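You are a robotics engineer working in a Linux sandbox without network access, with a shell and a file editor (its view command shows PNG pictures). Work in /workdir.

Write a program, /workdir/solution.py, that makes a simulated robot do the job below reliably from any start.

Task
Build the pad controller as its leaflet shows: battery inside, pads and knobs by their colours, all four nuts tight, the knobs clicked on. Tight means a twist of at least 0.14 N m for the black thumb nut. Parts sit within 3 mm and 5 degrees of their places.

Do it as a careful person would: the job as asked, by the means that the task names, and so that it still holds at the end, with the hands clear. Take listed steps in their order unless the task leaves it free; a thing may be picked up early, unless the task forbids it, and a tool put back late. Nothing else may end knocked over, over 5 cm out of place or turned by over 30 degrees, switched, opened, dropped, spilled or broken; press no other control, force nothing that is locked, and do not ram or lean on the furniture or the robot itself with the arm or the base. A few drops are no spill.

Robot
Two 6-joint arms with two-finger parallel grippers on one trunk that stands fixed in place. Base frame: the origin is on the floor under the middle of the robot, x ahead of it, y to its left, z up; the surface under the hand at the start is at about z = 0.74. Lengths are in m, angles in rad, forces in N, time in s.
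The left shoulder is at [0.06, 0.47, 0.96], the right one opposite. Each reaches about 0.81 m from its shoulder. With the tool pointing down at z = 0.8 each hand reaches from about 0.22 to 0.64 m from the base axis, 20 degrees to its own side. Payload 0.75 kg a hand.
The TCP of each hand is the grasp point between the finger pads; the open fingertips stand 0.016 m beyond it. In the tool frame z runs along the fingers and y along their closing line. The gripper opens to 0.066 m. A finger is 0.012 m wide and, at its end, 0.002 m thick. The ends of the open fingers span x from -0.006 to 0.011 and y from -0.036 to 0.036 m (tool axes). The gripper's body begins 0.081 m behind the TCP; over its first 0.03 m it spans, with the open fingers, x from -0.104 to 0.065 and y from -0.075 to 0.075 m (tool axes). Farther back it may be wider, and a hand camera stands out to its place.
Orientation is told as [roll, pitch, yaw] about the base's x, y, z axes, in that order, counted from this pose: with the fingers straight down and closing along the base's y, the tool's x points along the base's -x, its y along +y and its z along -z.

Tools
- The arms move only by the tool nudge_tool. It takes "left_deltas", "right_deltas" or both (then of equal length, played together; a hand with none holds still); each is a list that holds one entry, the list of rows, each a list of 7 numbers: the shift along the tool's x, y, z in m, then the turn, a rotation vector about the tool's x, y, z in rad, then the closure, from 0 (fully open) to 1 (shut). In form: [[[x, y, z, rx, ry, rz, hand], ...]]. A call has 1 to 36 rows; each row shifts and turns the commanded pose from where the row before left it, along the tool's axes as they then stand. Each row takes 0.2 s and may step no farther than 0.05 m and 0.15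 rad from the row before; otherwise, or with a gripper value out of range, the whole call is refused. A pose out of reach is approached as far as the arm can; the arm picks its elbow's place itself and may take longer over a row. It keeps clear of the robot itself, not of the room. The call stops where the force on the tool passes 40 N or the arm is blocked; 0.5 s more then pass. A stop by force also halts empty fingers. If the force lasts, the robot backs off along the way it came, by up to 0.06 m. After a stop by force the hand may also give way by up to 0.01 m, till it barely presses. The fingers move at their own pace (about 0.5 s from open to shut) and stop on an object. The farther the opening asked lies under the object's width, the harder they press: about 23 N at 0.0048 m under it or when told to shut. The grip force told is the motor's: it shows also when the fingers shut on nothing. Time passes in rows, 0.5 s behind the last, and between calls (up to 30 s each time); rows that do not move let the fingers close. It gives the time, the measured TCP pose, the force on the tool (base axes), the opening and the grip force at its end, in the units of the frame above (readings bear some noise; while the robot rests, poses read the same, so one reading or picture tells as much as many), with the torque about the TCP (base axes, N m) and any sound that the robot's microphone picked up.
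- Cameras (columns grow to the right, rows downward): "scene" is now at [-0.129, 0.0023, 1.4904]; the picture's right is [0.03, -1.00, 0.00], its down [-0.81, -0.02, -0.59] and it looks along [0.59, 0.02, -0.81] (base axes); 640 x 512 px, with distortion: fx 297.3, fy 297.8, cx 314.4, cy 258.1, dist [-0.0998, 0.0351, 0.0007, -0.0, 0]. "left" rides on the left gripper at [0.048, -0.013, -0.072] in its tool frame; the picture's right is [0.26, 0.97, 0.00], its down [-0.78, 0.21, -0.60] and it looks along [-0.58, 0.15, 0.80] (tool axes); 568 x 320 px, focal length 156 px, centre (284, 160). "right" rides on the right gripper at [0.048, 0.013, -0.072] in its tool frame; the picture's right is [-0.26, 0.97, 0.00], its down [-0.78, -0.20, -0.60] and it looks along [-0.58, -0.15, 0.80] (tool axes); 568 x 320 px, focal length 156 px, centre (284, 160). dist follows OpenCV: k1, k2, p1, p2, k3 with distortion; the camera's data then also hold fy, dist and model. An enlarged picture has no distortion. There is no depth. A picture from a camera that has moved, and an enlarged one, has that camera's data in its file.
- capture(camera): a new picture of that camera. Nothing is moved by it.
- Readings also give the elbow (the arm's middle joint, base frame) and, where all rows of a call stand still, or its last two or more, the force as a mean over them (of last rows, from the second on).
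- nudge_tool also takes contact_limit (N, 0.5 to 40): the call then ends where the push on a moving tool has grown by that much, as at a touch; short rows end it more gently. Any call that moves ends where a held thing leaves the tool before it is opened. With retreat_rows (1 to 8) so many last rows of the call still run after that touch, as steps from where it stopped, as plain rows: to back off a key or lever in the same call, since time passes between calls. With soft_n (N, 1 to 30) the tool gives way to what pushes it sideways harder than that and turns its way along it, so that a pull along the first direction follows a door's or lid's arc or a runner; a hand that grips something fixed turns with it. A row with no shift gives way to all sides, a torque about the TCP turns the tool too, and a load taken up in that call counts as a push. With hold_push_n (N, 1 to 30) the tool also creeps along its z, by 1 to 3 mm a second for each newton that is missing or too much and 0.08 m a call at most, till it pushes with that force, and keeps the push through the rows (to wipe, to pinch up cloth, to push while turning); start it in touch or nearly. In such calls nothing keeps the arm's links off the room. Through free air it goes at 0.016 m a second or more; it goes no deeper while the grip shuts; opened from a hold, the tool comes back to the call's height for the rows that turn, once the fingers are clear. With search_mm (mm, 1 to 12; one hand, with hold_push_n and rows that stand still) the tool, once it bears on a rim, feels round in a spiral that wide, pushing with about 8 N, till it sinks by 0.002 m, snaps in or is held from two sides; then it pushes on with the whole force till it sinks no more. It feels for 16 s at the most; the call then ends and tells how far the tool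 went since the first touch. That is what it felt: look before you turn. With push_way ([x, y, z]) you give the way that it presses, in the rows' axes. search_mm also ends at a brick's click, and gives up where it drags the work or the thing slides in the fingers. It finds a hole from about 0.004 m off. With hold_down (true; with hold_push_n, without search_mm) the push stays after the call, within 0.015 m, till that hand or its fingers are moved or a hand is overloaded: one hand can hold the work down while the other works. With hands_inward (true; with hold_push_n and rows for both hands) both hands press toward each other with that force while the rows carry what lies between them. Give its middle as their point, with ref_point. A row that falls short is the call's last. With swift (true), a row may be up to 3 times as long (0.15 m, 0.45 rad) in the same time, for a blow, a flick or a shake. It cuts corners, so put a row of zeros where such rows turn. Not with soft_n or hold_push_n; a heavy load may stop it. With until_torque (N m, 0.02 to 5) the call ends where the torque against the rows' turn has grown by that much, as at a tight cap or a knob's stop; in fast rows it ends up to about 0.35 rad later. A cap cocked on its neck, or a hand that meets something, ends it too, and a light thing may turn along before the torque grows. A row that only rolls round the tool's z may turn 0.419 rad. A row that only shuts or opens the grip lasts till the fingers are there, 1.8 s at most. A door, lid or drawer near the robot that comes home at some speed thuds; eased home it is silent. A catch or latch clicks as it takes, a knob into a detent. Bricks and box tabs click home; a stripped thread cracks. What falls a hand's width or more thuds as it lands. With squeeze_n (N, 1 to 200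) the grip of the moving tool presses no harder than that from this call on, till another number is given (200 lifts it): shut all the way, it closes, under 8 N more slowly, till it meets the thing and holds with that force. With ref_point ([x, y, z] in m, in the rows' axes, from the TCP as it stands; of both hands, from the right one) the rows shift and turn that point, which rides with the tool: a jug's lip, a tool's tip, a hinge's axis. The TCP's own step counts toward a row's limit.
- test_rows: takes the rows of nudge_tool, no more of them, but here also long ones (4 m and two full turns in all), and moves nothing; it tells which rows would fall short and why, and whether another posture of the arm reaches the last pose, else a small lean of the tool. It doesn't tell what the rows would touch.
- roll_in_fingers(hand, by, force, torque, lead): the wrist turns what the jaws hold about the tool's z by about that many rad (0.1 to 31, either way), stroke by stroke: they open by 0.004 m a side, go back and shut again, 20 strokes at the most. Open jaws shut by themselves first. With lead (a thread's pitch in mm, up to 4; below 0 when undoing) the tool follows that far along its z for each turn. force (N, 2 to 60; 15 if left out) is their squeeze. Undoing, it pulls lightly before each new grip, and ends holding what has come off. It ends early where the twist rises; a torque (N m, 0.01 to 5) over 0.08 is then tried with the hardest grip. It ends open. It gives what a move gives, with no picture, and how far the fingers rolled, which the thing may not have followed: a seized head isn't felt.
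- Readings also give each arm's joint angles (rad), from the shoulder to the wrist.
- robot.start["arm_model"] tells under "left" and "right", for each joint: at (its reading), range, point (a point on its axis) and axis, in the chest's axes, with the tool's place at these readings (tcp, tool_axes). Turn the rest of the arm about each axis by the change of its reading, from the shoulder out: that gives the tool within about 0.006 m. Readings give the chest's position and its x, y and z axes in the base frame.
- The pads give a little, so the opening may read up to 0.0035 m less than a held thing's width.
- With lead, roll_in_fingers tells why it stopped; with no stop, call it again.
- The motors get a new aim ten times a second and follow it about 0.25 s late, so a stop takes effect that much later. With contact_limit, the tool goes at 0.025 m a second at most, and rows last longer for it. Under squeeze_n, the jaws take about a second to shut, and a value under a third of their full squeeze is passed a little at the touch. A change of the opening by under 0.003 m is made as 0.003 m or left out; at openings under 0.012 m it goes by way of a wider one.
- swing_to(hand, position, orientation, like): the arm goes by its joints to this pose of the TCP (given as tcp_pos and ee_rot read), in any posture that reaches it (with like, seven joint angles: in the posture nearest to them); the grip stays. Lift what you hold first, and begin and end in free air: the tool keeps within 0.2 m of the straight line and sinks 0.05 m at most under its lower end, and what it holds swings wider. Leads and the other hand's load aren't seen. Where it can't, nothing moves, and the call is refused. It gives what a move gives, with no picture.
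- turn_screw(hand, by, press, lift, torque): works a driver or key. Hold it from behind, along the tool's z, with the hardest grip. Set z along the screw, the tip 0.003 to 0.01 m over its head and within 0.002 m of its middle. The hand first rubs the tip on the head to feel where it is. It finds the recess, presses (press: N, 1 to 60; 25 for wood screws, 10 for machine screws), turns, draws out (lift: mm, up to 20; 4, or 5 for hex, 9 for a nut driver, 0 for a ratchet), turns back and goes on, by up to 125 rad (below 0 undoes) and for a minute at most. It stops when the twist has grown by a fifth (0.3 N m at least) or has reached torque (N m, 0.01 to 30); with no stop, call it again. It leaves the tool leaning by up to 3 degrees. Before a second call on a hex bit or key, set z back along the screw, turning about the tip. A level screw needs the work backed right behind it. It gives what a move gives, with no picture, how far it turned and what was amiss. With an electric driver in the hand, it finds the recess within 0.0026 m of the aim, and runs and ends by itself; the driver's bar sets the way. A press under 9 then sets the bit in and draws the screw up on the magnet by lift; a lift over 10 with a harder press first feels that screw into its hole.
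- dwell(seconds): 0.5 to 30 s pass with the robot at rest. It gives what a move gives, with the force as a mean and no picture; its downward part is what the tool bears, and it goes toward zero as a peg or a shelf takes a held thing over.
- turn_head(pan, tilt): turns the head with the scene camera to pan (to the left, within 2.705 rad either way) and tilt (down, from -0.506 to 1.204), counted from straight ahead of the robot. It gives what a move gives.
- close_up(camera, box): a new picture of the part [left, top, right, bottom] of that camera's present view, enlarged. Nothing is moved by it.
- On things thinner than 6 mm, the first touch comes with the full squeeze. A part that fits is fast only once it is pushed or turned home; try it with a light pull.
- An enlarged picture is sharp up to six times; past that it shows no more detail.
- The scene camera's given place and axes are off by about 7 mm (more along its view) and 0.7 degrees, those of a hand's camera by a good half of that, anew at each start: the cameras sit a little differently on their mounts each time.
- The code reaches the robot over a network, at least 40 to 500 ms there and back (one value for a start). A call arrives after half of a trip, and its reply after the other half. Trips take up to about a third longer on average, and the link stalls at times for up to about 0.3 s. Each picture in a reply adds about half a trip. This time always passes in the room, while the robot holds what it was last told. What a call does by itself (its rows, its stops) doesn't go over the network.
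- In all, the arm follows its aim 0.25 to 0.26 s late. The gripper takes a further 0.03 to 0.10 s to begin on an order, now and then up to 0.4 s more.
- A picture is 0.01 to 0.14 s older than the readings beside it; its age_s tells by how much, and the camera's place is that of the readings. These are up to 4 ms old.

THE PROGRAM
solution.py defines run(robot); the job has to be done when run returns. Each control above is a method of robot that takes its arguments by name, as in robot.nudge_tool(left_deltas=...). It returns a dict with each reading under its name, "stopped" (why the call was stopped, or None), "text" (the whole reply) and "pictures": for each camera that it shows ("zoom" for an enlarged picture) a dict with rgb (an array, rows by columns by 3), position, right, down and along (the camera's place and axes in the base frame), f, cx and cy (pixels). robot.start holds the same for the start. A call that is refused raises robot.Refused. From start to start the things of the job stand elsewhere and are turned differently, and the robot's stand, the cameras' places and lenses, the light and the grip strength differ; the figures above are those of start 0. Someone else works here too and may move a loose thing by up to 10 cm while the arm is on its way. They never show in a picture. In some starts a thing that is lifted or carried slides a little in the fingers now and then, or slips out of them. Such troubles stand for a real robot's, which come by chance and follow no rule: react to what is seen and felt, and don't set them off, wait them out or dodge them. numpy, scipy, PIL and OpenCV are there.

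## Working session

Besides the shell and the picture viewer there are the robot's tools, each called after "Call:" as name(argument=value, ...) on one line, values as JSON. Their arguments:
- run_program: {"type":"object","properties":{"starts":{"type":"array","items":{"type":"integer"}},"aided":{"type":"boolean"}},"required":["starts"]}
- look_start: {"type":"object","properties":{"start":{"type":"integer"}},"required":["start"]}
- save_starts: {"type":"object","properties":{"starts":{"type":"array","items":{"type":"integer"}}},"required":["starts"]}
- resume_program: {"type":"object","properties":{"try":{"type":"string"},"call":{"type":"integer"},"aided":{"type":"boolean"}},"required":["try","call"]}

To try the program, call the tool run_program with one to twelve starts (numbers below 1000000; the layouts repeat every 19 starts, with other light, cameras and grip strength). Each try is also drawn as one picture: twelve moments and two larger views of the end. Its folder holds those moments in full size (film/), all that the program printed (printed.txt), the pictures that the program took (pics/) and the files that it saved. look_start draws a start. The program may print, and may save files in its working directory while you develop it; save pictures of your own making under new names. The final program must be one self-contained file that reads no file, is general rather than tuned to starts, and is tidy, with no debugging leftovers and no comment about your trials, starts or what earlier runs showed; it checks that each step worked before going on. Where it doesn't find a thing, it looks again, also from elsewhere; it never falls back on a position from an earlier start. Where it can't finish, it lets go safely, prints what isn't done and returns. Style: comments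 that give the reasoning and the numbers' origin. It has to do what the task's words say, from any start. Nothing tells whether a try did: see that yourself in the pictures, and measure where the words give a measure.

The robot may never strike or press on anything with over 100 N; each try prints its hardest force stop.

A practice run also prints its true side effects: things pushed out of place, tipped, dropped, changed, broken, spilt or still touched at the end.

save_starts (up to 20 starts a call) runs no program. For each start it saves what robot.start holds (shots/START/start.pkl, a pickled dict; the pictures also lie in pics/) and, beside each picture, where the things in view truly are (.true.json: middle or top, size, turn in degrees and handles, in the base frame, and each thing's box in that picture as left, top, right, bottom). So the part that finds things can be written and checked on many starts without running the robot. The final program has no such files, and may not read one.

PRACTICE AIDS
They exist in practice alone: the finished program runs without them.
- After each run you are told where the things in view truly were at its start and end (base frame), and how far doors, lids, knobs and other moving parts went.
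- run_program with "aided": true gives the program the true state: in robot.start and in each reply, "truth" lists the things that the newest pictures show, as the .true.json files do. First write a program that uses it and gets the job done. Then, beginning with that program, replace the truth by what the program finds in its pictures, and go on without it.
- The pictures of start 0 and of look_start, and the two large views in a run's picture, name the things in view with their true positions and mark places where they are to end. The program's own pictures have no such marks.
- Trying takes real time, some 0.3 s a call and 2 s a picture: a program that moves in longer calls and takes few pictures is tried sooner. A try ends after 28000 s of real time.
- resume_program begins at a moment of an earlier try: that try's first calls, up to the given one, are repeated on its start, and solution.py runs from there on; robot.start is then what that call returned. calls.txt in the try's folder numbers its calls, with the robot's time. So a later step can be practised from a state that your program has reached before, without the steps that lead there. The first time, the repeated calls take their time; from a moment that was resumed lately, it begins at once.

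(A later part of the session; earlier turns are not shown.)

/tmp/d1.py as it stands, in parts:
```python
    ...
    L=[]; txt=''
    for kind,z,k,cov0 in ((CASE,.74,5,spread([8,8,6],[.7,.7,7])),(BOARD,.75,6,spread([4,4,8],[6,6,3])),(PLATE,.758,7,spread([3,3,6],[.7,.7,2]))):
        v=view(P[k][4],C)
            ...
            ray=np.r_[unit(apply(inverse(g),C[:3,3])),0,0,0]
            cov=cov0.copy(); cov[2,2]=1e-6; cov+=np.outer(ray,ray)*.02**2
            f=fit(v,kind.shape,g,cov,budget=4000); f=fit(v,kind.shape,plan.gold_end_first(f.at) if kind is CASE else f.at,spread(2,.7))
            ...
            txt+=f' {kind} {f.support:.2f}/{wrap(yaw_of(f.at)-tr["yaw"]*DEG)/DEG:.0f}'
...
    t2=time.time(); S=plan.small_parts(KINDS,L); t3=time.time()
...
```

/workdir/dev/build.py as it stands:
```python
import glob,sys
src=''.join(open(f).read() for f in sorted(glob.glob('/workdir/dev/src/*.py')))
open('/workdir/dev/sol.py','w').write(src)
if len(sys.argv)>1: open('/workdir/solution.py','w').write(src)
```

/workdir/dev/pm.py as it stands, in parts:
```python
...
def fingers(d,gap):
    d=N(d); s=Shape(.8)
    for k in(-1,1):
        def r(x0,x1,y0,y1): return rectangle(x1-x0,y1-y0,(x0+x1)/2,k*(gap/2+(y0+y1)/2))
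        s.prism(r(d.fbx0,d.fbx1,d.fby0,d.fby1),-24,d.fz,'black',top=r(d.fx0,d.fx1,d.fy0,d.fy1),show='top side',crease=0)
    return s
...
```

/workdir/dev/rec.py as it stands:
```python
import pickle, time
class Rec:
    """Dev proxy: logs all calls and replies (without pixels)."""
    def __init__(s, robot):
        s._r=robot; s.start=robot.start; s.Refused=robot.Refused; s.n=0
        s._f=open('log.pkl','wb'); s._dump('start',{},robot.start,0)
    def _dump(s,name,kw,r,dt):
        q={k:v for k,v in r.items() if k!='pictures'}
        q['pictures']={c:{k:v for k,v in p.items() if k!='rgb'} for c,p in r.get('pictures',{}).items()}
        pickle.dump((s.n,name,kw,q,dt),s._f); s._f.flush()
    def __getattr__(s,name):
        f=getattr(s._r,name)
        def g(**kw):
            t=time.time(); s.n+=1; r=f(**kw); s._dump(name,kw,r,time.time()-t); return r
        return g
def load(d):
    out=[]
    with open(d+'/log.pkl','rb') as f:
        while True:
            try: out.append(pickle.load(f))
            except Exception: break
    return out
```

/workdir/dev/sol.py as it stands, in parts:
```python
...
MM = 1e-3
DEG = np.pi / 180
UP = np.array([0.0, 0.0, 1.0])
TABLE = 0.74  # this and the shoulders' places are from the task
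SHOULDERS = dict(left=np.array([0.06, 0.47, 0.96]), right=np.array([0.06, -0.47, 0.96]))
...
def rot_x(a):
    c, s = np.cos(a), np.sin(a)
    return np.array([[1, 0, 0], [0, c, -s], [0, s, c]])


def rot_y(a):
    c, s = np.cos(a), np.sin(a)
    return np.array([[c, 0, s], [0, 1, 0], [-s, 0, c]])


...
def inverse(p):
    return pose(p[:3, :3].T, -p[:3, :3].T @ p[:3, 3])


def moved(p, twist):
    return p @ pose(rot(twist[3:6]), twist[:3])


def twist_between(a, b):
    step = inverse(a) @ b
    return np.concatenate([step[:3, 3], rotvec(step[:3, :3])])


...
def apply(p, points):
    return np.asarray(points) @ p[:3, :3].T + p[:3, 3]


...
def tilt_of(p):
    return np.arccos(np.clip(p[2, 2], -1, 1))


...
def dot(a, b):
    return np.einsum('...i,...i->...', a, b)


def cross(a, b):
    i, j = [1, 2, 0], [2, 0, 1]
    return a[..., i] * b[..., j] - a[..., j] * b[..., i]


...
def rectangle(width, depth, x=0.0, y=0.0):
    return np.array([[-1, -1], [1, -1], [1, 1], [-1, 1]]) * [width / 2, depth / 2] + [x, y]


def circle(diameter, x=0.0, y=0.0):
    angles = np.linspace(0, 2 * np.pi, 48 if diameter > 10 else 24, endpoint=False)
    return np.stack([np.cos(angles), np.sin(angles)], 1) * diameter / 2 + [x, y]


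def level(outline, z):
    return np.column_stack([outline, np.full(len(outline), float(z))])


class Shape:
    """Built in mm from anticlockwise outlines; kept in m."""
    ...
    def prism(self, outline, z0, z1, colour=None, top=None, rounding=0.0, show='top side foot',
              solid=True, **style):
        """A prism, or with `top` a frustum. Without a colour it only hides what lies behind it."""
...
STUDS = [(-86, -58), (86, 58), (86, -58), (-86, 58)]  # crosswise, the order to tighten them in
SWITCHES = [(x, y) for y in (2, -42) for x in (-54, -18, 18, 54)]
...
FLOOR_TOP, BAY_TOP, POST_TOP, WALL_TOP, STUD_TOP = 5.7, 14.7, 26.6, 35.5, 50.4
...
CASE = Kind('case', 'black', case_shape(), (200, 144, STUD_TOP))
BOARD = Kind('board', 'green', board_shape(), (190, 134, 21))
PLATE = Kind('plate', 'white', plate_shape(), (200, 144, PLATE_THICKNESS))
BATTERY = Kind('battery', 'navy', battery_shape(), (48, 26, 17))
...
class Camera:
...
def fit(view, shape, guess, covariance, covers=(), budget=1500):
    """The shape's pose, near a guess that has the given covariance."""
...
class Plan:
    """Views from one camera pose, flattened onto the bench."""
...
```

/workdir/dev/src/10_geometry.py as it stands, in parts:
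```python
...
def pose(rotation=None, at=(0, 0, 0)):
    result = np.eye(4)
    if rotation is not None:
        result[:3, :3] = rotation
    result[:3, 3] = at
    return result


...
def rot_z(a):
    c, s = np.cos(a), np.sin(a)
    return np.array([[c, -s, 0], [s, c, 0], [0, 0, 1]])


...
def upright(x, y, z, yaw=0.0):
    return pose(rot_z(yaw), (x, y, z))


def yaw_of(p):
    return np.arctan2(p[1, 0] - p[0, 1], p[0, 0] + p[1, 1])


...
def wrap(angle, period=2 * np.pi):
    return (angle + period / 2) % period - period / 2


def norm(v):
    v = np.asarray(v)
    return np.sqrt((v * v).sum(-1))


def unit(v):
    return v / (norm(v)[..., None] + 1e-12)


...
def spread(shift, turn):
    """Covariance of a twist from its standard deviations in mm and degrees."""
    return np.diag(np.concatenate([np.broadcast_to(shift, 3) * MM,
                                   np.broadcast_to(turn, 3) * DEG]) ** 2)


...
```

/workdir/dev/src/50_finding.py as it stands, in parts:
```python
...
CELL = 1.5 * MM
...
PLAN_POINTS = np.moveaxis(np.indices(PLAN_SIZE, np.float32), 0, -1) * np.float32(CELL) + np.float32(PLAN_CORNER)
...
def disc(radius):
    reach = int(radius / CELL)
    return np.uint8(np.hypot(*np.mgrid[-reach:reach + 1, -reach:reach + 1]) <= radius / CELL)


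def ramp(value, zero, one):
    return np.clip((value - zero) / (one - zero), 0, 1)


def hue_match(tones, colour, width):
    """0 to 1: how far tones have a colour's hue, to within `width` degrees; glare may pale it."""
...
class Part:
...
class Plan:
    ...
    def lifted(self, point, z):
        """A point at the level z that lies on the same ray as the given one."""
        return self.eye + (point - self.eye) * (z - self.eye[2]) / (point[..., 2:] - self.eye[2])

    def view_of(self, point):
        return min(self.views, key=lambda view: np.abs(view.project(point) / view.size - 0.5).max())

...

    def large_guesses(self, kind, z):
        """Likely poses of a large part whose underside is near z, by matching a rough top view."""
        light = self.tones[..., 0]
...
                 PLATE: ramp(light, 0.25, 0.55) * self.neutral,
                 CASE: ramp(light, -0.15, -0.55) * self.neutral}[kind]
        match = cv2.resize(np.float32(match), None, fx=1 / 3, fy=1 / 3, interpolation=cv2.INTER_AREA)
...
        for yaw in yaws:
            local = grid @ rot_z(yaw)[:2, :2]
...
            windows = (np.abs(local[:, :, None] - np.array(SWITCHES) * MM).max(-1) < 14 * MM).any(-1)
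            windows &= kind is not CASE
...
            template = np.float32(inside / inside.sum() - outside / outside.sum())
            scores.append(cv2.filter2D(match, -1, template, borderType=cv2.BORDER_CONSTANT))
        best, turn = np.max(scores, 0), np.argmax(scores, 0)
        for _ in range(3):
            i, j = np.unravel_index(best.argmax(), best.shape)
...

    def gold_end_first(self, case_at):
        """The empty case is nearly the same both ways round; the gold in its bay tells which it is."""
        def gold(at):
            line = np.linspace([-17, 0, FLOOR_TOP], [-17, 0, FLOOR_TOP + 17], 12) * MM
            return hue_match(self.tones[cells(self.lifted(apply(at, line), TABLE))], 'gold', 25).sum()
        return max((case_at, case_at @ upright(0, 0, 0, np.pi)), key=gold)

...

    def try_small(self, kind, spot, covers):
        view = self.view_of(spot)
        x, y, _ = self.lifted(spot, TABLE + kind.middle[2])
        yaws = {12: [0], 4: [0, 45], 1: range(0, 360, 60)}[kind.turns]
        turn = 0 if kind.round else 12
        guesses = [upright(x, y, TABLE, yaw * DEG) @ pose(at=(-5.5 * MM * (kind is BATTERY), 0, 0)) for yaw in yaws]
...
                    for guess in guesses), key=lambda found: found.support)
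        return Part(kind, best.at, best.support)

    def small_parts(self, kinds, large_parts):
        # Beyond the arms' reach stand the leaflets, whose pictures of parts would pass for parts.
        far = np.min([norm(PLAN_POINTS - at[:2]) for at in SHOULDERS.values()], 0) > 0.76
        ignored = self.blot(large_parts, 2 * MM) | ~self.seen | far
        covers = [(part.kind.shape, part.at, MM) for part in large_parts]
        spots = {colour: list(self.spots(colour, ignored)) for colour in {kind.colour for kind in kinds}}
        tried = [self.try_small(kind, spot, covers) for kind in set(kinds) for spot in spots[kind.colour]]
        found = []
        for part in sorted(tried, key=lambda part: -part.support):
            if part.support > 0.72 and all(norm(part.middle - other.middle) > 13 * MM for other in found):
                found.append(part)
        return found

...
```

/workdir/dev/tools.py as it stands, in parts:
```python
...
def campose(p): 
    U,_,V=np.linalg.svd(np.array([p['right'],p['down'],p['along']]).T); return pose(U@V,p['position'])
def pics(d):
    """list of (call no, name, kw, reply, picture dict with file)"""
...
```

View /tmp/a.png

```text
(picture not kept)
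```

```bash
cd /workdir; python - <<'E'
p='dev/src/50_finding.py'; s=open(p).read()
old=s[s.index("    def large_guesses("):s.index("    def gold_end_first(")]
new='''    def large_guesses(self, kind, z):
        """Likely poses of a large part whose underside is near z, by matching a rough top view."""
        light = self.tones[..., 0]
        match = {BOARD: hue_match(self.tones, 'resist', 35) - hue_match(self.tones, 'gold', 15),
                 PLATE: ramp(light, 0.25, 0.55) * self.neutral,
                 CASE: ramp(light, -0.15, -0.55) * self.neutral}[kind]
        match = cv2.resize(np.float32(match), None, fx=1 / 3, fy=1 / 3, interpolation=cv2.INTER_AREA)
        middle = z + (WALL_TOP / 2 * MM if kind is CASE else 0)
        grid = np.moveaxis(np.mgrid[-36:37, -36:37], 0, -1) * 3 * CELL * (self.eye[2] - middle) / (self.eye[2] - TABLE)
        yaws, scores = np.arange(0, 180 if kind is CASE else 360, 6) * DEG, []
        for yaw in yaws:
            local = grid @ rot_z(yaw)[:2, :2]
            beyond = (np.abs(local) - kind.size[:2] / 2).max(-1) - 6 * MM * (kind is CASE)
            windows = (np.abs(local[:, :, None] - np.array(SWITCHES) * MM).max(-1) < 14 * MM).any(-1)
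            windows &= kind is not CASE
            inside, outside = (beyond < 0) & ~windows, (np.abs(beyond - 8 * MM) < 6 * MM) | windows
            template = np.float32(inside / inside.sum() - outside / outside.sum())
            scores.append(cv2.filter2D(match, -1, template, borderType=cv2.BORDER_CONSTANT))
        best, turn = np.max(scores, 0), np.argmax(scores, 0)
        for _ in range(3):
            i, j = np.unravel_index(best.argmax(), best.shape)
            cv2.circle(best, (int(j), int(i)), 5, 0, -1)
            x, y, _ = self.lifted(np.append(PLAN_POINTS[3 * i + 1, 3 * j + 1], TABLE), middle)
            # Seen at a slant, the case's outline is nearly square and says little about its turn.
            for more in (0, 90, 30, 150, 60, 120) if kind is CASE else (0, 180):
                yield upright(x, y, z, yaws[turn[i, j]] + more * DEG)

'''
s=s.replace(old,new)
old=s[s.index("    def try_small("):s.index("    def small_parts(")]
new='''    def try_small(self, kind, spot, covers):
        view = self.view_of(spot)
        x, y, _ = self.lifted(spot, TABLE + kind.middle[2])
        yaws = {12: [0], 4: [0, 45], 1: range(0, 360, 60)}[kind.turns]
        turn = 0 if kind.round else 12
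        guesses = [upright(x, y, TABLE, yaw * DEG) @ pose(at=(-5.5 * MM * (kind is BATTERY), 0, 0)) for yaw in yaws]
        if kind.colour == 'black':  # under glare only its near side looks black
            guesses.append(pose(at=8 * MM * unit((spot - self.eye) * [1, 1, 0])) @ guesses[0])
        best = max((fit(view, kind.shape, guess, spread([2.5, 2.5, 0.2], [0.2, 0.2, turn]), covers, 500)
                    for guess in guesses), key=lambda found: found.support)
        return Part(kind, best.at, best.support)

'''
s=s.replace(old,new)
open(p,'w').write(s)
p='/tmp/d1.py'; s=open(p).read()
s=s.replace("spread([6,6,6],[.7,.7,4])","spread([8,8,6],[.7,.7,7])").replace("            L.append(Part(kind,f.at)); break","            if f.support>.7: L.append(Part(kind,f.at)); break").replace("cov=cov.copy(); cov[2,2]=1e-6;","cov=cov0.copy(); cov[2,2]=1e-6;").replace("for kind,z,k,cov in","for kind,z,k,cov0 in")
s=s.replace(""" d{np.round((f.at[:3,3]-g[:3,3])*1e3)} y{wrap(yaw_of(g)-tr["yaw"]*DEG)/DEG:.0f}/""","/")
open(p,'w').write(s)
E
python dev/build.py; python /tmp/d1.py; cp /tmp/d1.py dev/t_detect.py
```

```text
19  case 0.95/1 board 0.94/0 plate 0.86/0 [0.23 1.11 1.81]
     15 navb90 blak96 blak95 orak99 orak98 purk91 blan99 blan98 blan97 blan96 blup100 grep100 grep97 redp88 yelp100
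20  case 0.93/-0 board 0.91/-1 plate 0.88/-0 [0.23 1.2  1.75]
     16 navb84 blak96 blak93 orak98 orak97 purk97 blan99 blan98 blan97 blan96 blup99 grep98 grep98 redp98 redp98 yelp100
21  case 0.22/-81 case 0.38/-180 case 0.22/-51 case 0.32/89 case 0.39/180 case 0.21/51 case 0.37/91 case 0.42/180 case 0.29/113 case 0.18/-122 case 0.22/149 case 0.40/180 case 0.25/-68 case 0.89/0 board 0.89/0 plate 0.99/0 [0.19 2.38 1.45]
     18 navb86 blak98 blak95 orak98 orak96 purk95 blan99 blan97 blan95 blan95 blup100 blup99 grep99 grep99 redp99 redp99 yelp99 yelp99
22  case 0.31/89 case 0.39/-6 case 0.18/124 case 0.23/-110 case 0.15/161 case 0.17/-143 case 0.21/95 case 0.88/-1 board 0.95/-1 plate 1.00/-1 [0.15 1.67 2.39]
     17 navb85 blak95 blak90 orak98 orak97 purk91 blan97 blan96 blan96 blan87 blup99 blup97 grep97 grep89 redp100 redp100 yelp99
23  case 0.95/0 board 0.92/0 plate 0.93/0 [0.21 1.17 2.2 ]
     18 navb88 blak96 blak95 orak98 orak98 purk93 blan97 blan96 blan96 blan95 blup90 blup89 grep99 grep98 redp100 redp99 yelp100 yelp97
24  case 0.41/-90 case 0.56/-0 case 0.23/-75 case 0.25/61 case 0.17/-43 case 0.35/6 case 0.21/-93 case 0.33/-1 case 0.15/-67 case 0.15/57 case 0.14/-37 case 0.14/26 case 0.40/-91 case 0.92/-0 board 0.76/0 plate 0.93/0 [0.19 2.55 2.09]
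     19 navb94 blak96 blak86 orak98 orak97 purk94 blan99 blan98 blan98 blan96 blan75 blup97 blup96 grep100 grep98 redp100 redp99 yelp100 yelp100
26  case 0.93/0 board 0.92/0 plate 0.85/-0 [0.22 1.15 2.02]
     17 navb79 blak95 blak95 orak97 orak94 purk93 blan99 blan97 blan96 blan96 blup100 blup94 grep99 grep97 redp100 redp85 yelp100
30  case 0.25/88 case 0.38/-180 case 0.16/113 case 0.17/-114 case 0.21/154 case 0.23/-170 case 0.28/91 case 0.33/177 case 0.18/112 case 0.16/-124 case 0.24/161 case 0.19/-165 case 0.26/88 case 0.38/180 case 0.18/114 case 0.20/-135 case 0.22/161 case 0.19/-164 board 0.94/0 plate 0.99/-0 [0.2  3.13 2.11]
     18 navb84 blak94 blak88 orak98 orak98 purk95 blan99 blan98 blan96 blan96 blup100 blup95 grep100 grep99 redp100 redp98 yelp100 yelp100
32  case 0.95/-0 board 0.87/0 plate 1.00/-0 [0.21 1.16 2.05]
     18 navb88 blak95 blak95 orak99 orak98 purk94 blan97 blan96 blan96 blan96 blup97 blup93 grep99 grep98 redp98 redp98 yelp99 yelp96
34  case 0.93/-0 board 0.96/-1 plate 0.80/-0 [0.19 1.15 2.32]
     18 navb100 blak95 blak92 orak99 orak97 purk96 blan98 blan96 blan96 blan96 blup97 blup94 grep99 grep98 redp100 redp98 yelp99 yelp96
```

```bash
cd /workdir; python - <<'E'
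p='dev/src/50_finding.py'; s=open(p).read()
old=s[s.index("    def large_guesses("):s.index("    def gold_end_first(")]
new='''    def large_guesses(self, kind, z):
        """Likely poses of a large part whose underside is near z, by matching a rough top view."""
        def coarse(plan):
            return cv2.resize(np.float32(plan), None, fx=1 / 3, fy=1 / 3, interpolation=cv2.INTER_AREA)

        light, marks_z, bonus = self.tones[..., 0], z, 0
        if kind is CASE:
            # Seen at a slant its outline is nearly square; its four bright studs tell its turn.
            specks = cv2.morphologyEx(light, cv2.MORPH_TOPHAT, disc(7 * MM)) * self.neutral
            match = coarse(cv2.dilate(ramp(specks, 0.2, 0.9), disc(3 * MM)))
            bonus = cv2.blur(coarse(ramp(light, -0.1, -0.5) * self.neutral), (27, 27))
            marks_z += (WALL_TOP + STUD_TOP) / 2 * MM
        elif kind is BOARD:
            match = coarse(hue_match(self.tones, 'resist', 35) - hue_match(self.tones, 'gold', 15))
        else:
            match = coarse(ramp(light, 0.25, 0.55) * self.neutral)
        scale = 3 * CELL * (self.eye[2] - marks_z) / (self.eye[2] - TABLE)
        grid = np.moveaxis(np.mgrid[-36:37, -36:37], 0, -1) * scale
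        yaws, scores = np.linspace(0, np.pi if kind is CASE else 2 * np.pi, 60, endpoint=False), []
        for yaw in yaws:
            local = grid @ rot_z(yaw)[:2, :2] / MM
            if kind is CASE:
                inside, outside = (norm(local[:, :, None] - STUDS) < 6).any(-1), np.zeros(1)
            else:
                beyond = (np.abs(local) - kind.size[:2] / 2 / MM).max(-1)
                windows = (np.abs(local[:, :, None] - SWITCHES).max(-1) < 14).any(-1)
                inside, outside = (beyond < 0) & ~windows, (np.abs(beyond - 8) < 6) | windows
            template = np.float32(inside / inside.sum() - outside / max(outside.sum(), 1))
            scores.append(cv2.filter2D(match, -1, template, borderType=cv2.BORDER_CONSTANT))
        best, turn = np.max(scores, 0) + bonus, np.argmax(scores, 0)
        for _ in range(3):
            i, j = np.unravel_index(best.argmax(), best.shape)
            best[max(i - 4, 0):i + 5, max(j - 4, 0):j + 5] = 0
            x, y, _ = self.lifted(np.append(PLAN_POINTS[3 * i + 1, 3 * j + 1], TABLE), marks_z)
            for more in (0,) if kind is CASE else (0, np.pi):
                yield upright(x, y, z, yaws[turn[i, j]] + more)

'''
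s=s.replace(old,new)
open(p,'w').write(s)
E
sed -i 's/spread(\[8,8,6\],\[.7,.7,7\])/spread([4,4,6],[.7,.7,2])/' dev/t_detect.py; python dev/build.py; python dev/t_detect.py | grep case
```

```text
19  case 0.95/1 board 0.94/0 plate 0.86/0 [0.21 0.93 1.57]
20  case 0.93/-0 board 0.91/-1 plate 0.88/-0 [0.18 0.92 1.53]
21  case 0.88/0 board 0.89/0 plate 0.99/0 [0.17 0.95 1.45]
22  case 0.88/-1 board 0.95/-1 plate 1.00/-1 [0.16 0.92 2.05]
23  case 0.95/0 board 0.92/0 plate 0.93/0 [0.17 0.93 1.73]
24  case 0.92/-0 board 0.76/0 plate 0.93/0 [0.17 0.94 1.75]
26  case 0.93/0 board 0.92/0 plate 0.85/-0 [0.17 0.9  1.56]
30  case 0.87/-0 board 0.94/0 plate 0.99/-0 [0.15 0.9  1.71]
32  case 0.95/-0 board 0.87/0 plate 1.00/-0 [0.17 0.9  1.59]
34  case 0.93/-0 board 0.96/-1 plate 0.80/-0 [0.16 0.92 1.71]
```

```bash
cd /workdir; cat >> dev/src/40_fit.py <<'E'


class Estimate:
    """A Kalman filter for the small errors that decide where a camera truly is.

    `camera` is a function from these errors to the camera's pose.
    """

    def __init__(self, deviations):
        self.value = np.zeros(len(deviations))
        self.covariance = np.diag(np.square(deviations))

    def slopes(self, camera, at):
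        seen = inverse(camera(self.value)) @ at
        return np.array([twist_between(at, camera(self.value + step) @ seen)
                         for step in 1e-5 * np.eye(len(self.value))]).T / 1e-5

    def doubt(self, camera, at):
        """How far from its true pose `at` a thing may seem to be."""
        slopes = self.slopes(camera, at)
        return slopes @ self.covariance @ slopes.T

    def learn(self, camera, at, found, noise):
        """Take in that a thing, which is at `at` but for `noise`, was seen as `found`."""
        slopes = self.slopes(camera, at)
        # Neighbouring edge samples err together, so they count for a fifth only.
        total = self.doubt(camera, at) + noise + np.linalg.inv(0.2 * found.information + np.eye(6))
        miss = twist_between(at, found.at)
        if miss @ np.linalg.solve(total, miss) > 40:  # a wrong fit, or the thing has been moved
            return False
        gain = self.covariance @ slopes.T @ np.linalg.inv(total)
        self.value = self.value - gain @ miss
        self.covariance = self.covariance - gain @ total @ gain.T
        return True
E
cat > dev/src/60_arm.py <<'E'


# ---------------------------------------------------------------------------------------------
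# An arm: where its tool truly is, how to get it somewhere despite soft joints, and its camera.
# ---------------------------------------------------------------------------------------------

# Links and joint ranges as robot.start['arm_model'] gives them; the upper arm is cranked.
UPPER_ARM, FOREARM, HAND, CRANK = 0.30585, 0.3, 0.1998, 0.19595
# The ranges are narrowed to leave room for corrections; a straight elbow could make none.
LOWEST = np.array([-1.9, -1.2, CRANK + 0.3, -1.4, 0.45, -2.85])
HIGHEST = np.array([1.9, 1.15, 2.8, 1.4, 2.1, 2.85])
DOWNWARD = np.diag([-1.0, 1, -1])
WIDEST = 0.066
TIP = np.array([4, 0, 16]) * MM  # the middle of the fingers' ends, which lies off the roll axis


class Trouble(Exception):
    """A step didn't go as planned. The job lets go, looks again and plans anew."""


def finger_shape(gap):
    """The fingers' last 40 mm, measured on the hand camera's pictures."""
    shape = Shape(0.8)
    for side in (-1, 1):
        shape.prism(rectangle(32.3, 15.6, 0.6, side * (gap / 2 / MM + 11.7)), -24, 16, 'black',
                    rectangle(10, 1.7, 4, side * (gap / 2 / MM + 0.8)), show='top side', crease=0)
    return shape


def hand_shape(gap):
    """The fingers at their full length, for what they hide."""
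    shape = Shape()
    for side in (-1, 1):
        shape.prism(rectangle(52, 30, -2, side * (gap / 2 / MM + 21)), -59, 16,
                    top=rectangle(10, 1.7, 4, side * (gap / 2 / MM + 0.8)))
    return shape


class Arm:
    def __init__(self, robot, side):
        self.robot, self.side = robot, side
        self.shoulder, self.sign = SHOULDERS[side], 1 if side == 'right' else -1
        self.camera = Camera(robot, side)
        # Joint zeros, bending at shoulder and elbow, the arm's base as the head sees it, camera mount.
        self.errors = Estimate(np.concatenate([
            np.array([0.9, 0.7, 0.7, 2, 2, 2, 0.4, 0.4]) * DEG, np.sqrt(np.diag(spread([12, 12, 5], 0.15))),
            np.sqrt(np.diag(spread(3.5, 0.35)))]))
        self.closure = 0.0
        self.read(robot.start)
        self.mount = inverse(self.forward(self.joints)) @ self.camera.start_pose
        self.aim = self.joints  # where the joints would be if nothing were in the way
        self.lean = np.zeros(6)  # -1 to 1: against which side of its friction each joint is driven

    def read(self, reply):
        roll, pitch, yaw = reply[f'{self.side}_ee_rot']
        told = pose(rot_z(yaw) @ rot_y(pitch) @ rot_x(roll) @ DOWNWARD, reply[f'{self.side}_tcp_pos'])
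        self.joints = self.backward(told)  # finer than the joint readings themselves
        self.gap = reply[f'{self.side}_finger_gap']
        self.force = np.array(reply[f'{self.side}_contact_force'])
        self.torque = np.array(reply[f'{self.side}_torque'])
        return reply

    def forward(self, q):
        waist = rot_z(self.sign * q[0])
        forearm = waist @ rot_y(q[1] + q[2])
        hand = forearm @ rot_z(self.sign * q[3]) @ rot_y(q[4]) @ rot_z(self.sign * q[5])
        return pose(hand, self.shoulder + UPPER_ARM * (waist @ rot_y(q[1] + CRANK))[:, 2]
                    + FOREARM * forearm[:, 2] + HAND * hand[:, 2])

    def backward(self, tools):
        """The elbow-up joints for any array of tool poses; out of reach, the elbow is straight."""
        along = tools[..., :3, 2]
        wrist = tools[..., :3, 3] - HAND * along - self.shoulder
        outward = unit(wrist * [1, 1, 0])
        cosine = (dot(wrist, wrist) - UPPER_ARM ** 2 - FOREARM ** 2) / (2 * UPPER_ARM * FOREARM)
        bend = np.arccos(np.clip(cosine, -1, 1))
        lift = (np.arctan2(dot(wrist, outward), wrist[..., 2])
                - np.arctan2(FOREARM * np.sin(bend), UPPER_ARM + FOREARM * np.cos(bend)))
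        forearm = outward * np.sin(lift + bend)[..., None] + UP * np.cos(lift + bend)[..., None]
        sideways = cross(UP, outward)
        return np.stack([
            self.sign * np.arctan2(outward[..., 1], outward[..., 0]), lift - CRANK, bend + CRANK,
            self.sign * np.arctan2(dot(along, sideways), dot(along, cross(sideways, forearm))),
            np.arccos(np.clip(dot(along, forearm), -1, 1)),
            self.sign * np.arctan2(dot(tools[..., :3, 1], forearm), -dot(tools[..., :3, 0], forearm))], -1)

    def misreading(self, q, errors):
        return errors[:6] + self.load(q) * [0, errors[6], errors[7], 0, 0, 0]

    @staticmethod
    def load(q):
        """The arm's own weight on shoulder and elbow, as shares of that at full stretch."""
        load = np.zeros_like(q)
        load[..., 2] = np.sin(q[..., 1] + q[..., 2])
        load[..., 1] = 0.52 * np.sin(q[..., 1] + CRANK) + 0.48 * load[..., 2]
        return load

    def base(self, errors):
        return moved(pose(at=self.shoulder), errors[8:14]) @ pose(at=-self.shoulder)

    def tool_at(self, q, errors=None):
        errors = self.errors.value if errors is None else errors
        return self.base(errors) @ self.forward(q + self.misreading(q, errors))

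    def joints_for(self, tools):
        """The joint readings at which the tool truly has these poses."""
        q = self.backward(inverse(self.base(self.errors.value)) @ tools)
        return q - self.misreading(q - self.misreading(q, self.errors.value), self.errors.value)

    def room(self, tools):
        """How far (rad) the joints stay inside their ranges; below zero a pose is out of reach."""
        q = self.joints_for(tools)
        return np.minimum(q - LOWEST, HIGHEST - q).min(-1)

    @property
    def tool(self):
        return self.tool_at(self.joints)

    def eye_in_hand(self, errors):
        return moved(self.mount, errors[14:])

    def eye(self, errors):
        return self.tool_at(self.joints, errors) @ self.eye_in_hand(errors)

    def view(self, points):
        return self.camera.view(self.eye(self.errors.value), points)

    @property
    def cover(self):
        return hand_shape(self.gap), self.tool, 0.7 * MM

    def command_for(self, q):
        """The pose to ask for so that the joints come to rest at q.

        Each joint sags under the arm's weight and trails by its friction; both were measured by
        driving the joints to and fro.
        """
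        load = self.load(q)
        sag = load * [0, 0.025, 0.0077, 0, 0, 0]
        friction = np.abs(load) * [0, 0.018, 0.0075, 0, 0, 0] + [0.0027, 0, 0, 0.0025, 0.0033, 0.0023]
        return self.forward(q - sag + self.lean * friction)

    def follow(self, path, touching=False, **options):
        """Go through a list of joint readings, one each 0.2 s.

        In free air, whatever the joints fall short of is added to the next move. When `touching`
        it isn't, since that would only press harder.
        """
        rows, command = [], self.command_for(self.aim)
        for q in path:
            self.lean = np.clip(self.lean + (q - self.aim) / 0.0008, -1, 1)
            self.aim, last, command = q, command, self.command_for(q)
            whole = twist_between(last, command)
            pieces = 1 + int(max(norm(whole[:3]) / 0.049, norm(whole[3:]) / 0.149))  # a row's limits
            stops = [moved(last, whole * k / pieces) for k in range(pieces + 1)]
            rows += [[*twist_between(a, b).tolist(), self.closure] for a, b in zip(stops, stops[1:])]
        for first in range(0, len(rows), 36):
            deltas = {f'{self.side}_deltas': [rows[first:first + 36]]}
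            reply = self.read(self.robot.nudge_tool(**deltas, **options))
            if reply['stopped']:
                self.aim, self.lean = self.joints, np.zeros(6)
                raise Trouble(f"the {self.side} arm was stopped: {reply['stopped']}")
        if not touching:
            self.aim = self.joints
        return reply

    def line(self, a, b, speed=0.15):
        """Joints along a straight line between two tool poses, setting off and arriving gently."""
        qa, qb = self.joints_for(a), self.joints_for(b)
        count = 1 + int(max(norm(b[:3, 3] - a[:3, 3]) / (0.2 * speed), np.abs(qb - qa)[3:].max() / 0.1))
        share = np.arange(1, count + 1)[:, None] / count
        share = (share + share * share * (3 - 2 * share)) / 2
        tools = a + share[:, None] * (b - a)
        tools[:, :3, 2] = unit(tools[:, :3, 2])
        path = self.joints_for(tools)
        path[:, 5:] = qa[5] + share * (qb[5] - qa[5])  # the roll can't pass its stop
        return list(path)

    def move(self, *goals, speed=0.15, **options):
        stops = [self.tool_at(self.aim), *goals]
        return self.follow([q for a, b in zip(stops, goals) for q in self.line(a, b, speed)], **options)

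    def settle(self, goal, tolerance, points=(TIP,), speed=0.06):
        """Go to a pose and correct until the tool's `points` are there; height matters less."""
        for _ in range(7):
            self.move(goal, speed=speed)
            miss = norm((apply(self.tool, points) - apply(goal, points)) * [1, 1, 0.4]).max()
            if miss < tolerance:
                break
            tolerance *= 1.12
        return miss

    def open_to(self, gap):
        """Takes effect with the next move."""
        self.closure = float(np.clip(1 - gap / WIDEST, 0, 1))

    def fingers_to(self, gap):
        self.open_to(gap)
        return self.follow([self.aim], touching=True)

    def learn_fingers(self):
        """Find where the camera sits from where it sees the fingers."""
        frame = level(rectangle(0.03, self.gap + 0.03), TIP[2])
        view = self.camera.view(self.eye_in_hand(self.errors.value), frame)
        noise = spread(0.1, 0.3)
        found = fit(view, finger_shape(self.gap), pose(), self.errors.doubt(self.eye_in_hand, pose()) + 9 * noise,
                    budget=8000)
        return found.support > 0.7 and self.errors.learn(self.eye_in_hand, pose(), found, noise)

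    def learn_joints(self, shape, at):
        """Find how the joints misread from how the camera sees a thing that the head has located."""
        view = self.view(apply(self.tool, WIDE_FRAME))
        noise = spread(0.6, 0.15)
        doubt = self.errors.doubt(self.eye, at) + 9 * noise
        found = fit(view, shape, at, doubt, [self.cover], 8000)
        for share in (0.25, 0.06):
            if found.support < 0.8:
                found = fit(view, shape, found.at, share * doubt, [self.cover], 8000)
        return found.support > 0.6 and self.errors.learn(self.eye, at, found, noise)


WIDE_FRAME = np.array([[50, -100, 20], [50, 100, 20], [-60, 0, 16]]) * MM  # all but the fingers' roots
E
python dev/build.py; cat > dev/t_cal.py <<'E'
import sys; sys.path.insert(0,'dev')
import time,pickle
from tools import *
import sol
class R: pass
for s in (19,20,21,22,23,24,26,30,32,34):
    d=f'runs/006_start{s}'; P=pics(d); T=P[0][3]['truth']; C=campose(P[1][4])
    plan=Plan([view(p[4],C) for p in P[1:4]]); F={}
    head=Estimate(np.sqrt(np.diag(spread([6,6,12],.6)))); cam=lambda e:moved(C,e)
    for kind,z,k,cov in ((CASE,.74,5,spread([4,4,1],[.7,.7,2])),(BOARD,.75,6,spread([4,4,1],[6,6,3])),(PLATE,.758,7,spread([3,3,1],[.7,.7,2]))):
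        v=view(P[k][4],C); g=next(plan.large_guesses(kind,z))
        ray=np.r_[unit(apply(inverse(g),C[:3,3])),0,0,0]
        f=fit(v,kind.shape,g,cov+np.outer(ray,ray)*.02**2,budget=4000); F[kind]=fit(v,kind.shape,plan.gold_end_first(f.at) if kind is CASE else f.at,spread(2,.7))
    rel={k:inverse(C)@f.at for k,f in F.items()}
    for k,z in ((CASE,.74),(PLATE,.758)):
        F[k].at=cam(head.value)@rel[k]; head.learn(cam,upright(*F[k].at[:2,3],z,yaw_of(F[k].at)),F[k],spread([100,100,.3],[.05,.05,30]))
    W={k:cam(head.value)@rel[k] for k in rel}
    print(s,*[f"{k} {(apply(W[k],k.middle)-[t for t in T if t['name'].endswith(k.name)][0]['centre']).round(4)*1e3} {tilt_of(W[k])/DEG:.2f}" for k in W])
    rb=R(); rb.start=load(d)[0][3]
    for c in rb.start['pictures']: rb.start['pictures'][c]['rgb']=np.zeros((320,568,3))
    for h,big in (('left',BOARD),('right',PLATE)):
        arm=Arm(rb,h); Q=[p for p in P if p[2]['camera']==h]; out=''
        ol=arm.errors.learn
        def learn(camera,at,found,noise):
            global out
            pt=apply(inverse(at),arm.tool[:3,3]*[1,1,0]+[0,0,.76]) if camera==arm.eye else TIP
            t=twist_between(at,found.at); out+=f' {norm(apply(at,pt)-apply(found.at,pt))*1e3:.1f}/{norm(t[3:])/DEG:.1f}'; return ol(camera,at,found,noise)
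        arm.errors.learn=learn
        def setp(p): arm.read({**rb.start,**p[3]}); arm.camera.view=lambda at,pts:view(p[4],at)
        for p in [p for p in Q if p[2]['box'][0]==204][:3]:
            setp(p); ok=arm.learn_fingers(); out+='' if ok else ' X'
        out+=' |'
        for i,p in enumerate([p for p in Q if p[2]['box'][0]==94]):
            k=big if i<9 else CASE
            setp(p); ok=arm.learn_joints(k.shape,W[k]); out+='' if ok else ' X'
        print('  ',out,arm.errors.value[6:8]/DEG)
E
time python dev/t_cal.py
```

```text
19 case [ 8.3 12.7 -0. ] 0.09 board [ 4.7 12.1 -0.7] 1.93 plate [ 9.5 12.8  0.2] 0.13
    6.6/0.9 0.2/0.5 0.2/0.4 | 8.6/5.0 1.8/0.2 1.3/0.2 1.2/0.2 1.4/0.1 0.3/0.1 0.4/0.2 0.7/0.2 0.6/0.2 2.0/0.2 0.5/0.3 0.5/0.1 [0.19 0.12]
    3.4/0.6 0.1/0.3 0.2/0.2 | 19.0/1.5 1.0/0.3 2.0/0.5 0.9/0.3 0.6/0.1 0.2/0.0 0.4/0.1 0.6/0.1 0.4/0.3 1.8/0.4 1.6/0.3 3.1/0.4 [0.38 0.15]
20 case [-3.7  4.1  0.6] 0.07 board [-3.   6.2  0.6] 2.29 plate [-5.   3.9 -0.9] 0.11
    4.4/0.4 0.1/0.3 0.3/0.6 | 12.4/1.8 1.9/0.6 2.6/0.4 0.7/0.2 0.9/0.1 0.6/0.2 0.8/0.3 0.7/0.3 0.3/0.1 1.8/0.3 1.0/0.2 0.9/0.3 [ 0.13 -0.2 ]
    1.1/0.5 0.1/0.3 0.3/0.4 | 9.9/3.6 1.4/0.3 1.3/0.2 1.5/0.4 1.1/0.4 0.4/0.2 0.3/0.1 0.9/0.2 0.5/0.2 0.9/0.3 1.1/0.2 0.9/0.3 [-0.11  0.04]
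21 case [1.5 2.  0.1] 0.03 board [-0.6  1.8  0.4] 5.62 plate [-0.7  2.3  0.3] 0.05
    3.3/0.4 0.6/0.3 0.6/0.3 | 10.6/5.0 1.6/0.2 0.9/0.1 0.8/0.2 1.5/0.3 0.2/0.2 0.9/0.5 0.8/0.2 0.4/0.3 10.6/1.1 X X 1.4/0.2 [ 0.03 -0.06]
    1.7/0.3 0.5/0.2 0.7/0.6 | 3.4/1.6 2.0/0.7 0.8/0.3 1.2/0.1 0.4/0.2 0.8/0.1 0.5/0.1 0.8/0.1 0.5/0.1 3.1/0.1 4.6/0.3 X 0.7/0.2 [0.05 0.01]
22 case [ 2.6 -6.7 -0.3] 0.08 board [ 5.9 -5.8 -0.5] 2.84 plate [-2.9 -6.9  0.6] 0.07
    1.6/0.2 0.0/0.4 0.3/0.3 | 12.5/3.3 2.0/0.5 1.0/0.3 0.9/0.2 0.6/0.1 0.7/0.3 0.7/0.2 0.7/0.3 0.3/0.1 0.4/0.2 0.8/0.2 0.5/0.2 [0.08 0.  ]
    7.7/0.4 0.2/0.3 0.2/0.6 | 6.0/6.1 2.9/0.1 1.4/0.4 0.8/0.2 0.4/0.1 1.0/0.1 0.7/0.2 0.9/0.2 0.5/0.1 [-0.03 -0.19]
23 case [-1.4 -3.5  0.3] 0.02 board [-1.5 -3.5 -0.4] 9.13 plate [-2.  -3.4 -0.2] 0.03
    | [0. 0.]
    6.9/0.4 0.6/0.4 0.4/0.5 | 3.1/2.8 1.4/0.5 0.8/0.2 1.6/0.1 1.0/0.2 1.1/0.2 1.4/0.1 1.2/0.4 1.1/0.1 X 1.1/0.2 1.6/0.1 [0.35 0.2 ]
24 case [ 3.2 -0.4 -0.2] 0.10 board [ 2.  -1.6 -0.4] 5.48 plate [ 1.6 -1.3  0.6] 0.07
    4.5/0.5 0.1/0.4 0.1/0.3 | 8.4/3.3 1.4/0.3 1.2/0.2 1.6/0.5 0.9/0.3 1.3/0.3 0.9/0.2 0.1/0.1 0.8/0.3 2.2/0.4 1.9/0.3 1.6/0.4 [ 0.12 -0.03]
    8.2/0.8 0.1/0.5 0.2/0.5 | 9.1/3.5 1.3/0.3 0.9/0.1 0.9/0.5 1.2/0.3 1.0/0.2 1.6/0.3 1.5/0.3 1.5/0.4 4.2/0.5 1.2/0.3 [ 0.33 -0.07]
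26 case [ 5.2 -1.5  0.2] 0.07 board [ 3.5 -0.9 -0.4] 11.59 plate [ 6.2 -1.6 -0.2] 0.07
    8.6/0.3 0.2/0.3 0.4/0.2 | 5.4/3.7 1.2/0.2 1.4/0.3 0.8/0.3 0.2/0.1 1.0/0.2 1.3/0.1 0.5/0.0 0.6/0.2 2.2/0.5 1.1/0.3 0.6/0.2 [ 0.23 -0.02]
    4.7/0.5 0.2/0.3 0.3/0.2 | 5.3/4.7 1.2/0.3 0.4/0.2 2.2/0.4 1.3/0.2 1.0/0.1 0.4/0.2 0.5/0.2 0.5/0.0 1.5/0.1 0.5/0.1 0.7/0.4 [-0.05 -0.28]
30 case [10.6  1.7 -0.2] 0.07 board [7.8 1.2 0.8] 9.07 plate [9.4 1.6 0.6] 0.07
    5.2/0.3 0.1/0.2 0.3/0.1 | 5.6/2.9 1.2/0.2 1.7/0.3 0.7/0.3 0.8/0.3 0.7/0.4 0.7/0.1 0.3/0.1 0.5/0.2 4.3/0.5 [0.43 0.11]
    6.6/0.4 0.1/0.2 0.1/0.4 | 6.1/3.3 2.3/0.5 2.3/0.7 1.9/0.4 0.6/0.5 1.7/0.3 0.5/0.2 1.1/0.1 1.0/0.2 5.1/0.5 2.0/0.2 1.0/0.4 [ 0.1  -0.04]
32 case [ 1.6 -2.  -0.1] 0.06 board [ 1.4 -2.  -1.4] 10.01 plate [-1.  -2.5  0.5] 0.04
    | 8.3/2.5 6.1/0.2 1.2/0.6 0.5/0.1 0.1/0.1 0.1/0.4 0.4/0.1 0.2/0.2 [-0.05 -0.03]
    4.6/0.5 0.1/0.4 0.2/0.3 | 3.0/2.8 1.9/0.5 0.8/0.2 1.0/0.1 1.0/0.1 1.0/0.1 0.2/0.1 0.5/0.2 0.6/0.1 2.1/0.2 2.0/0.2 1.6/0.2 [ 0.32 -0.01]
34 case [ 8.5 -6.3  0.3] 0.06 board [ 9.5 -7.3  0.4] 0.09 plate [ 6.8 -7.6 -0.8] 0.17
    4.0/0.1 0.3/0.1 0.1/0.2 | 13.4/1.9 1.4/0.6 1.2/0.4 0.3/0.1 0.2/0.1 0.3/0.2 1.2/0.4 0.8/0.1 0.4/0.1 3.5/0.4 0.9/0.1 1.3/0.4 [ 0.39 -0.09]
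    2.5/0.9 0.3/0.5 0.1/0.4 | 9.1/1.3 2.1/0.2 0.8/0.2 1.2/0.2 0.7/0.1 0.2/0.1 0.8/0.2 0.7/0.1 0.4/0.2 2.0/0.3 1.3/0.1 0.8/0.1 [-0.25 -0.25]
real	0m26.274s
user	0m26.050s
sys	0m0.834s
```

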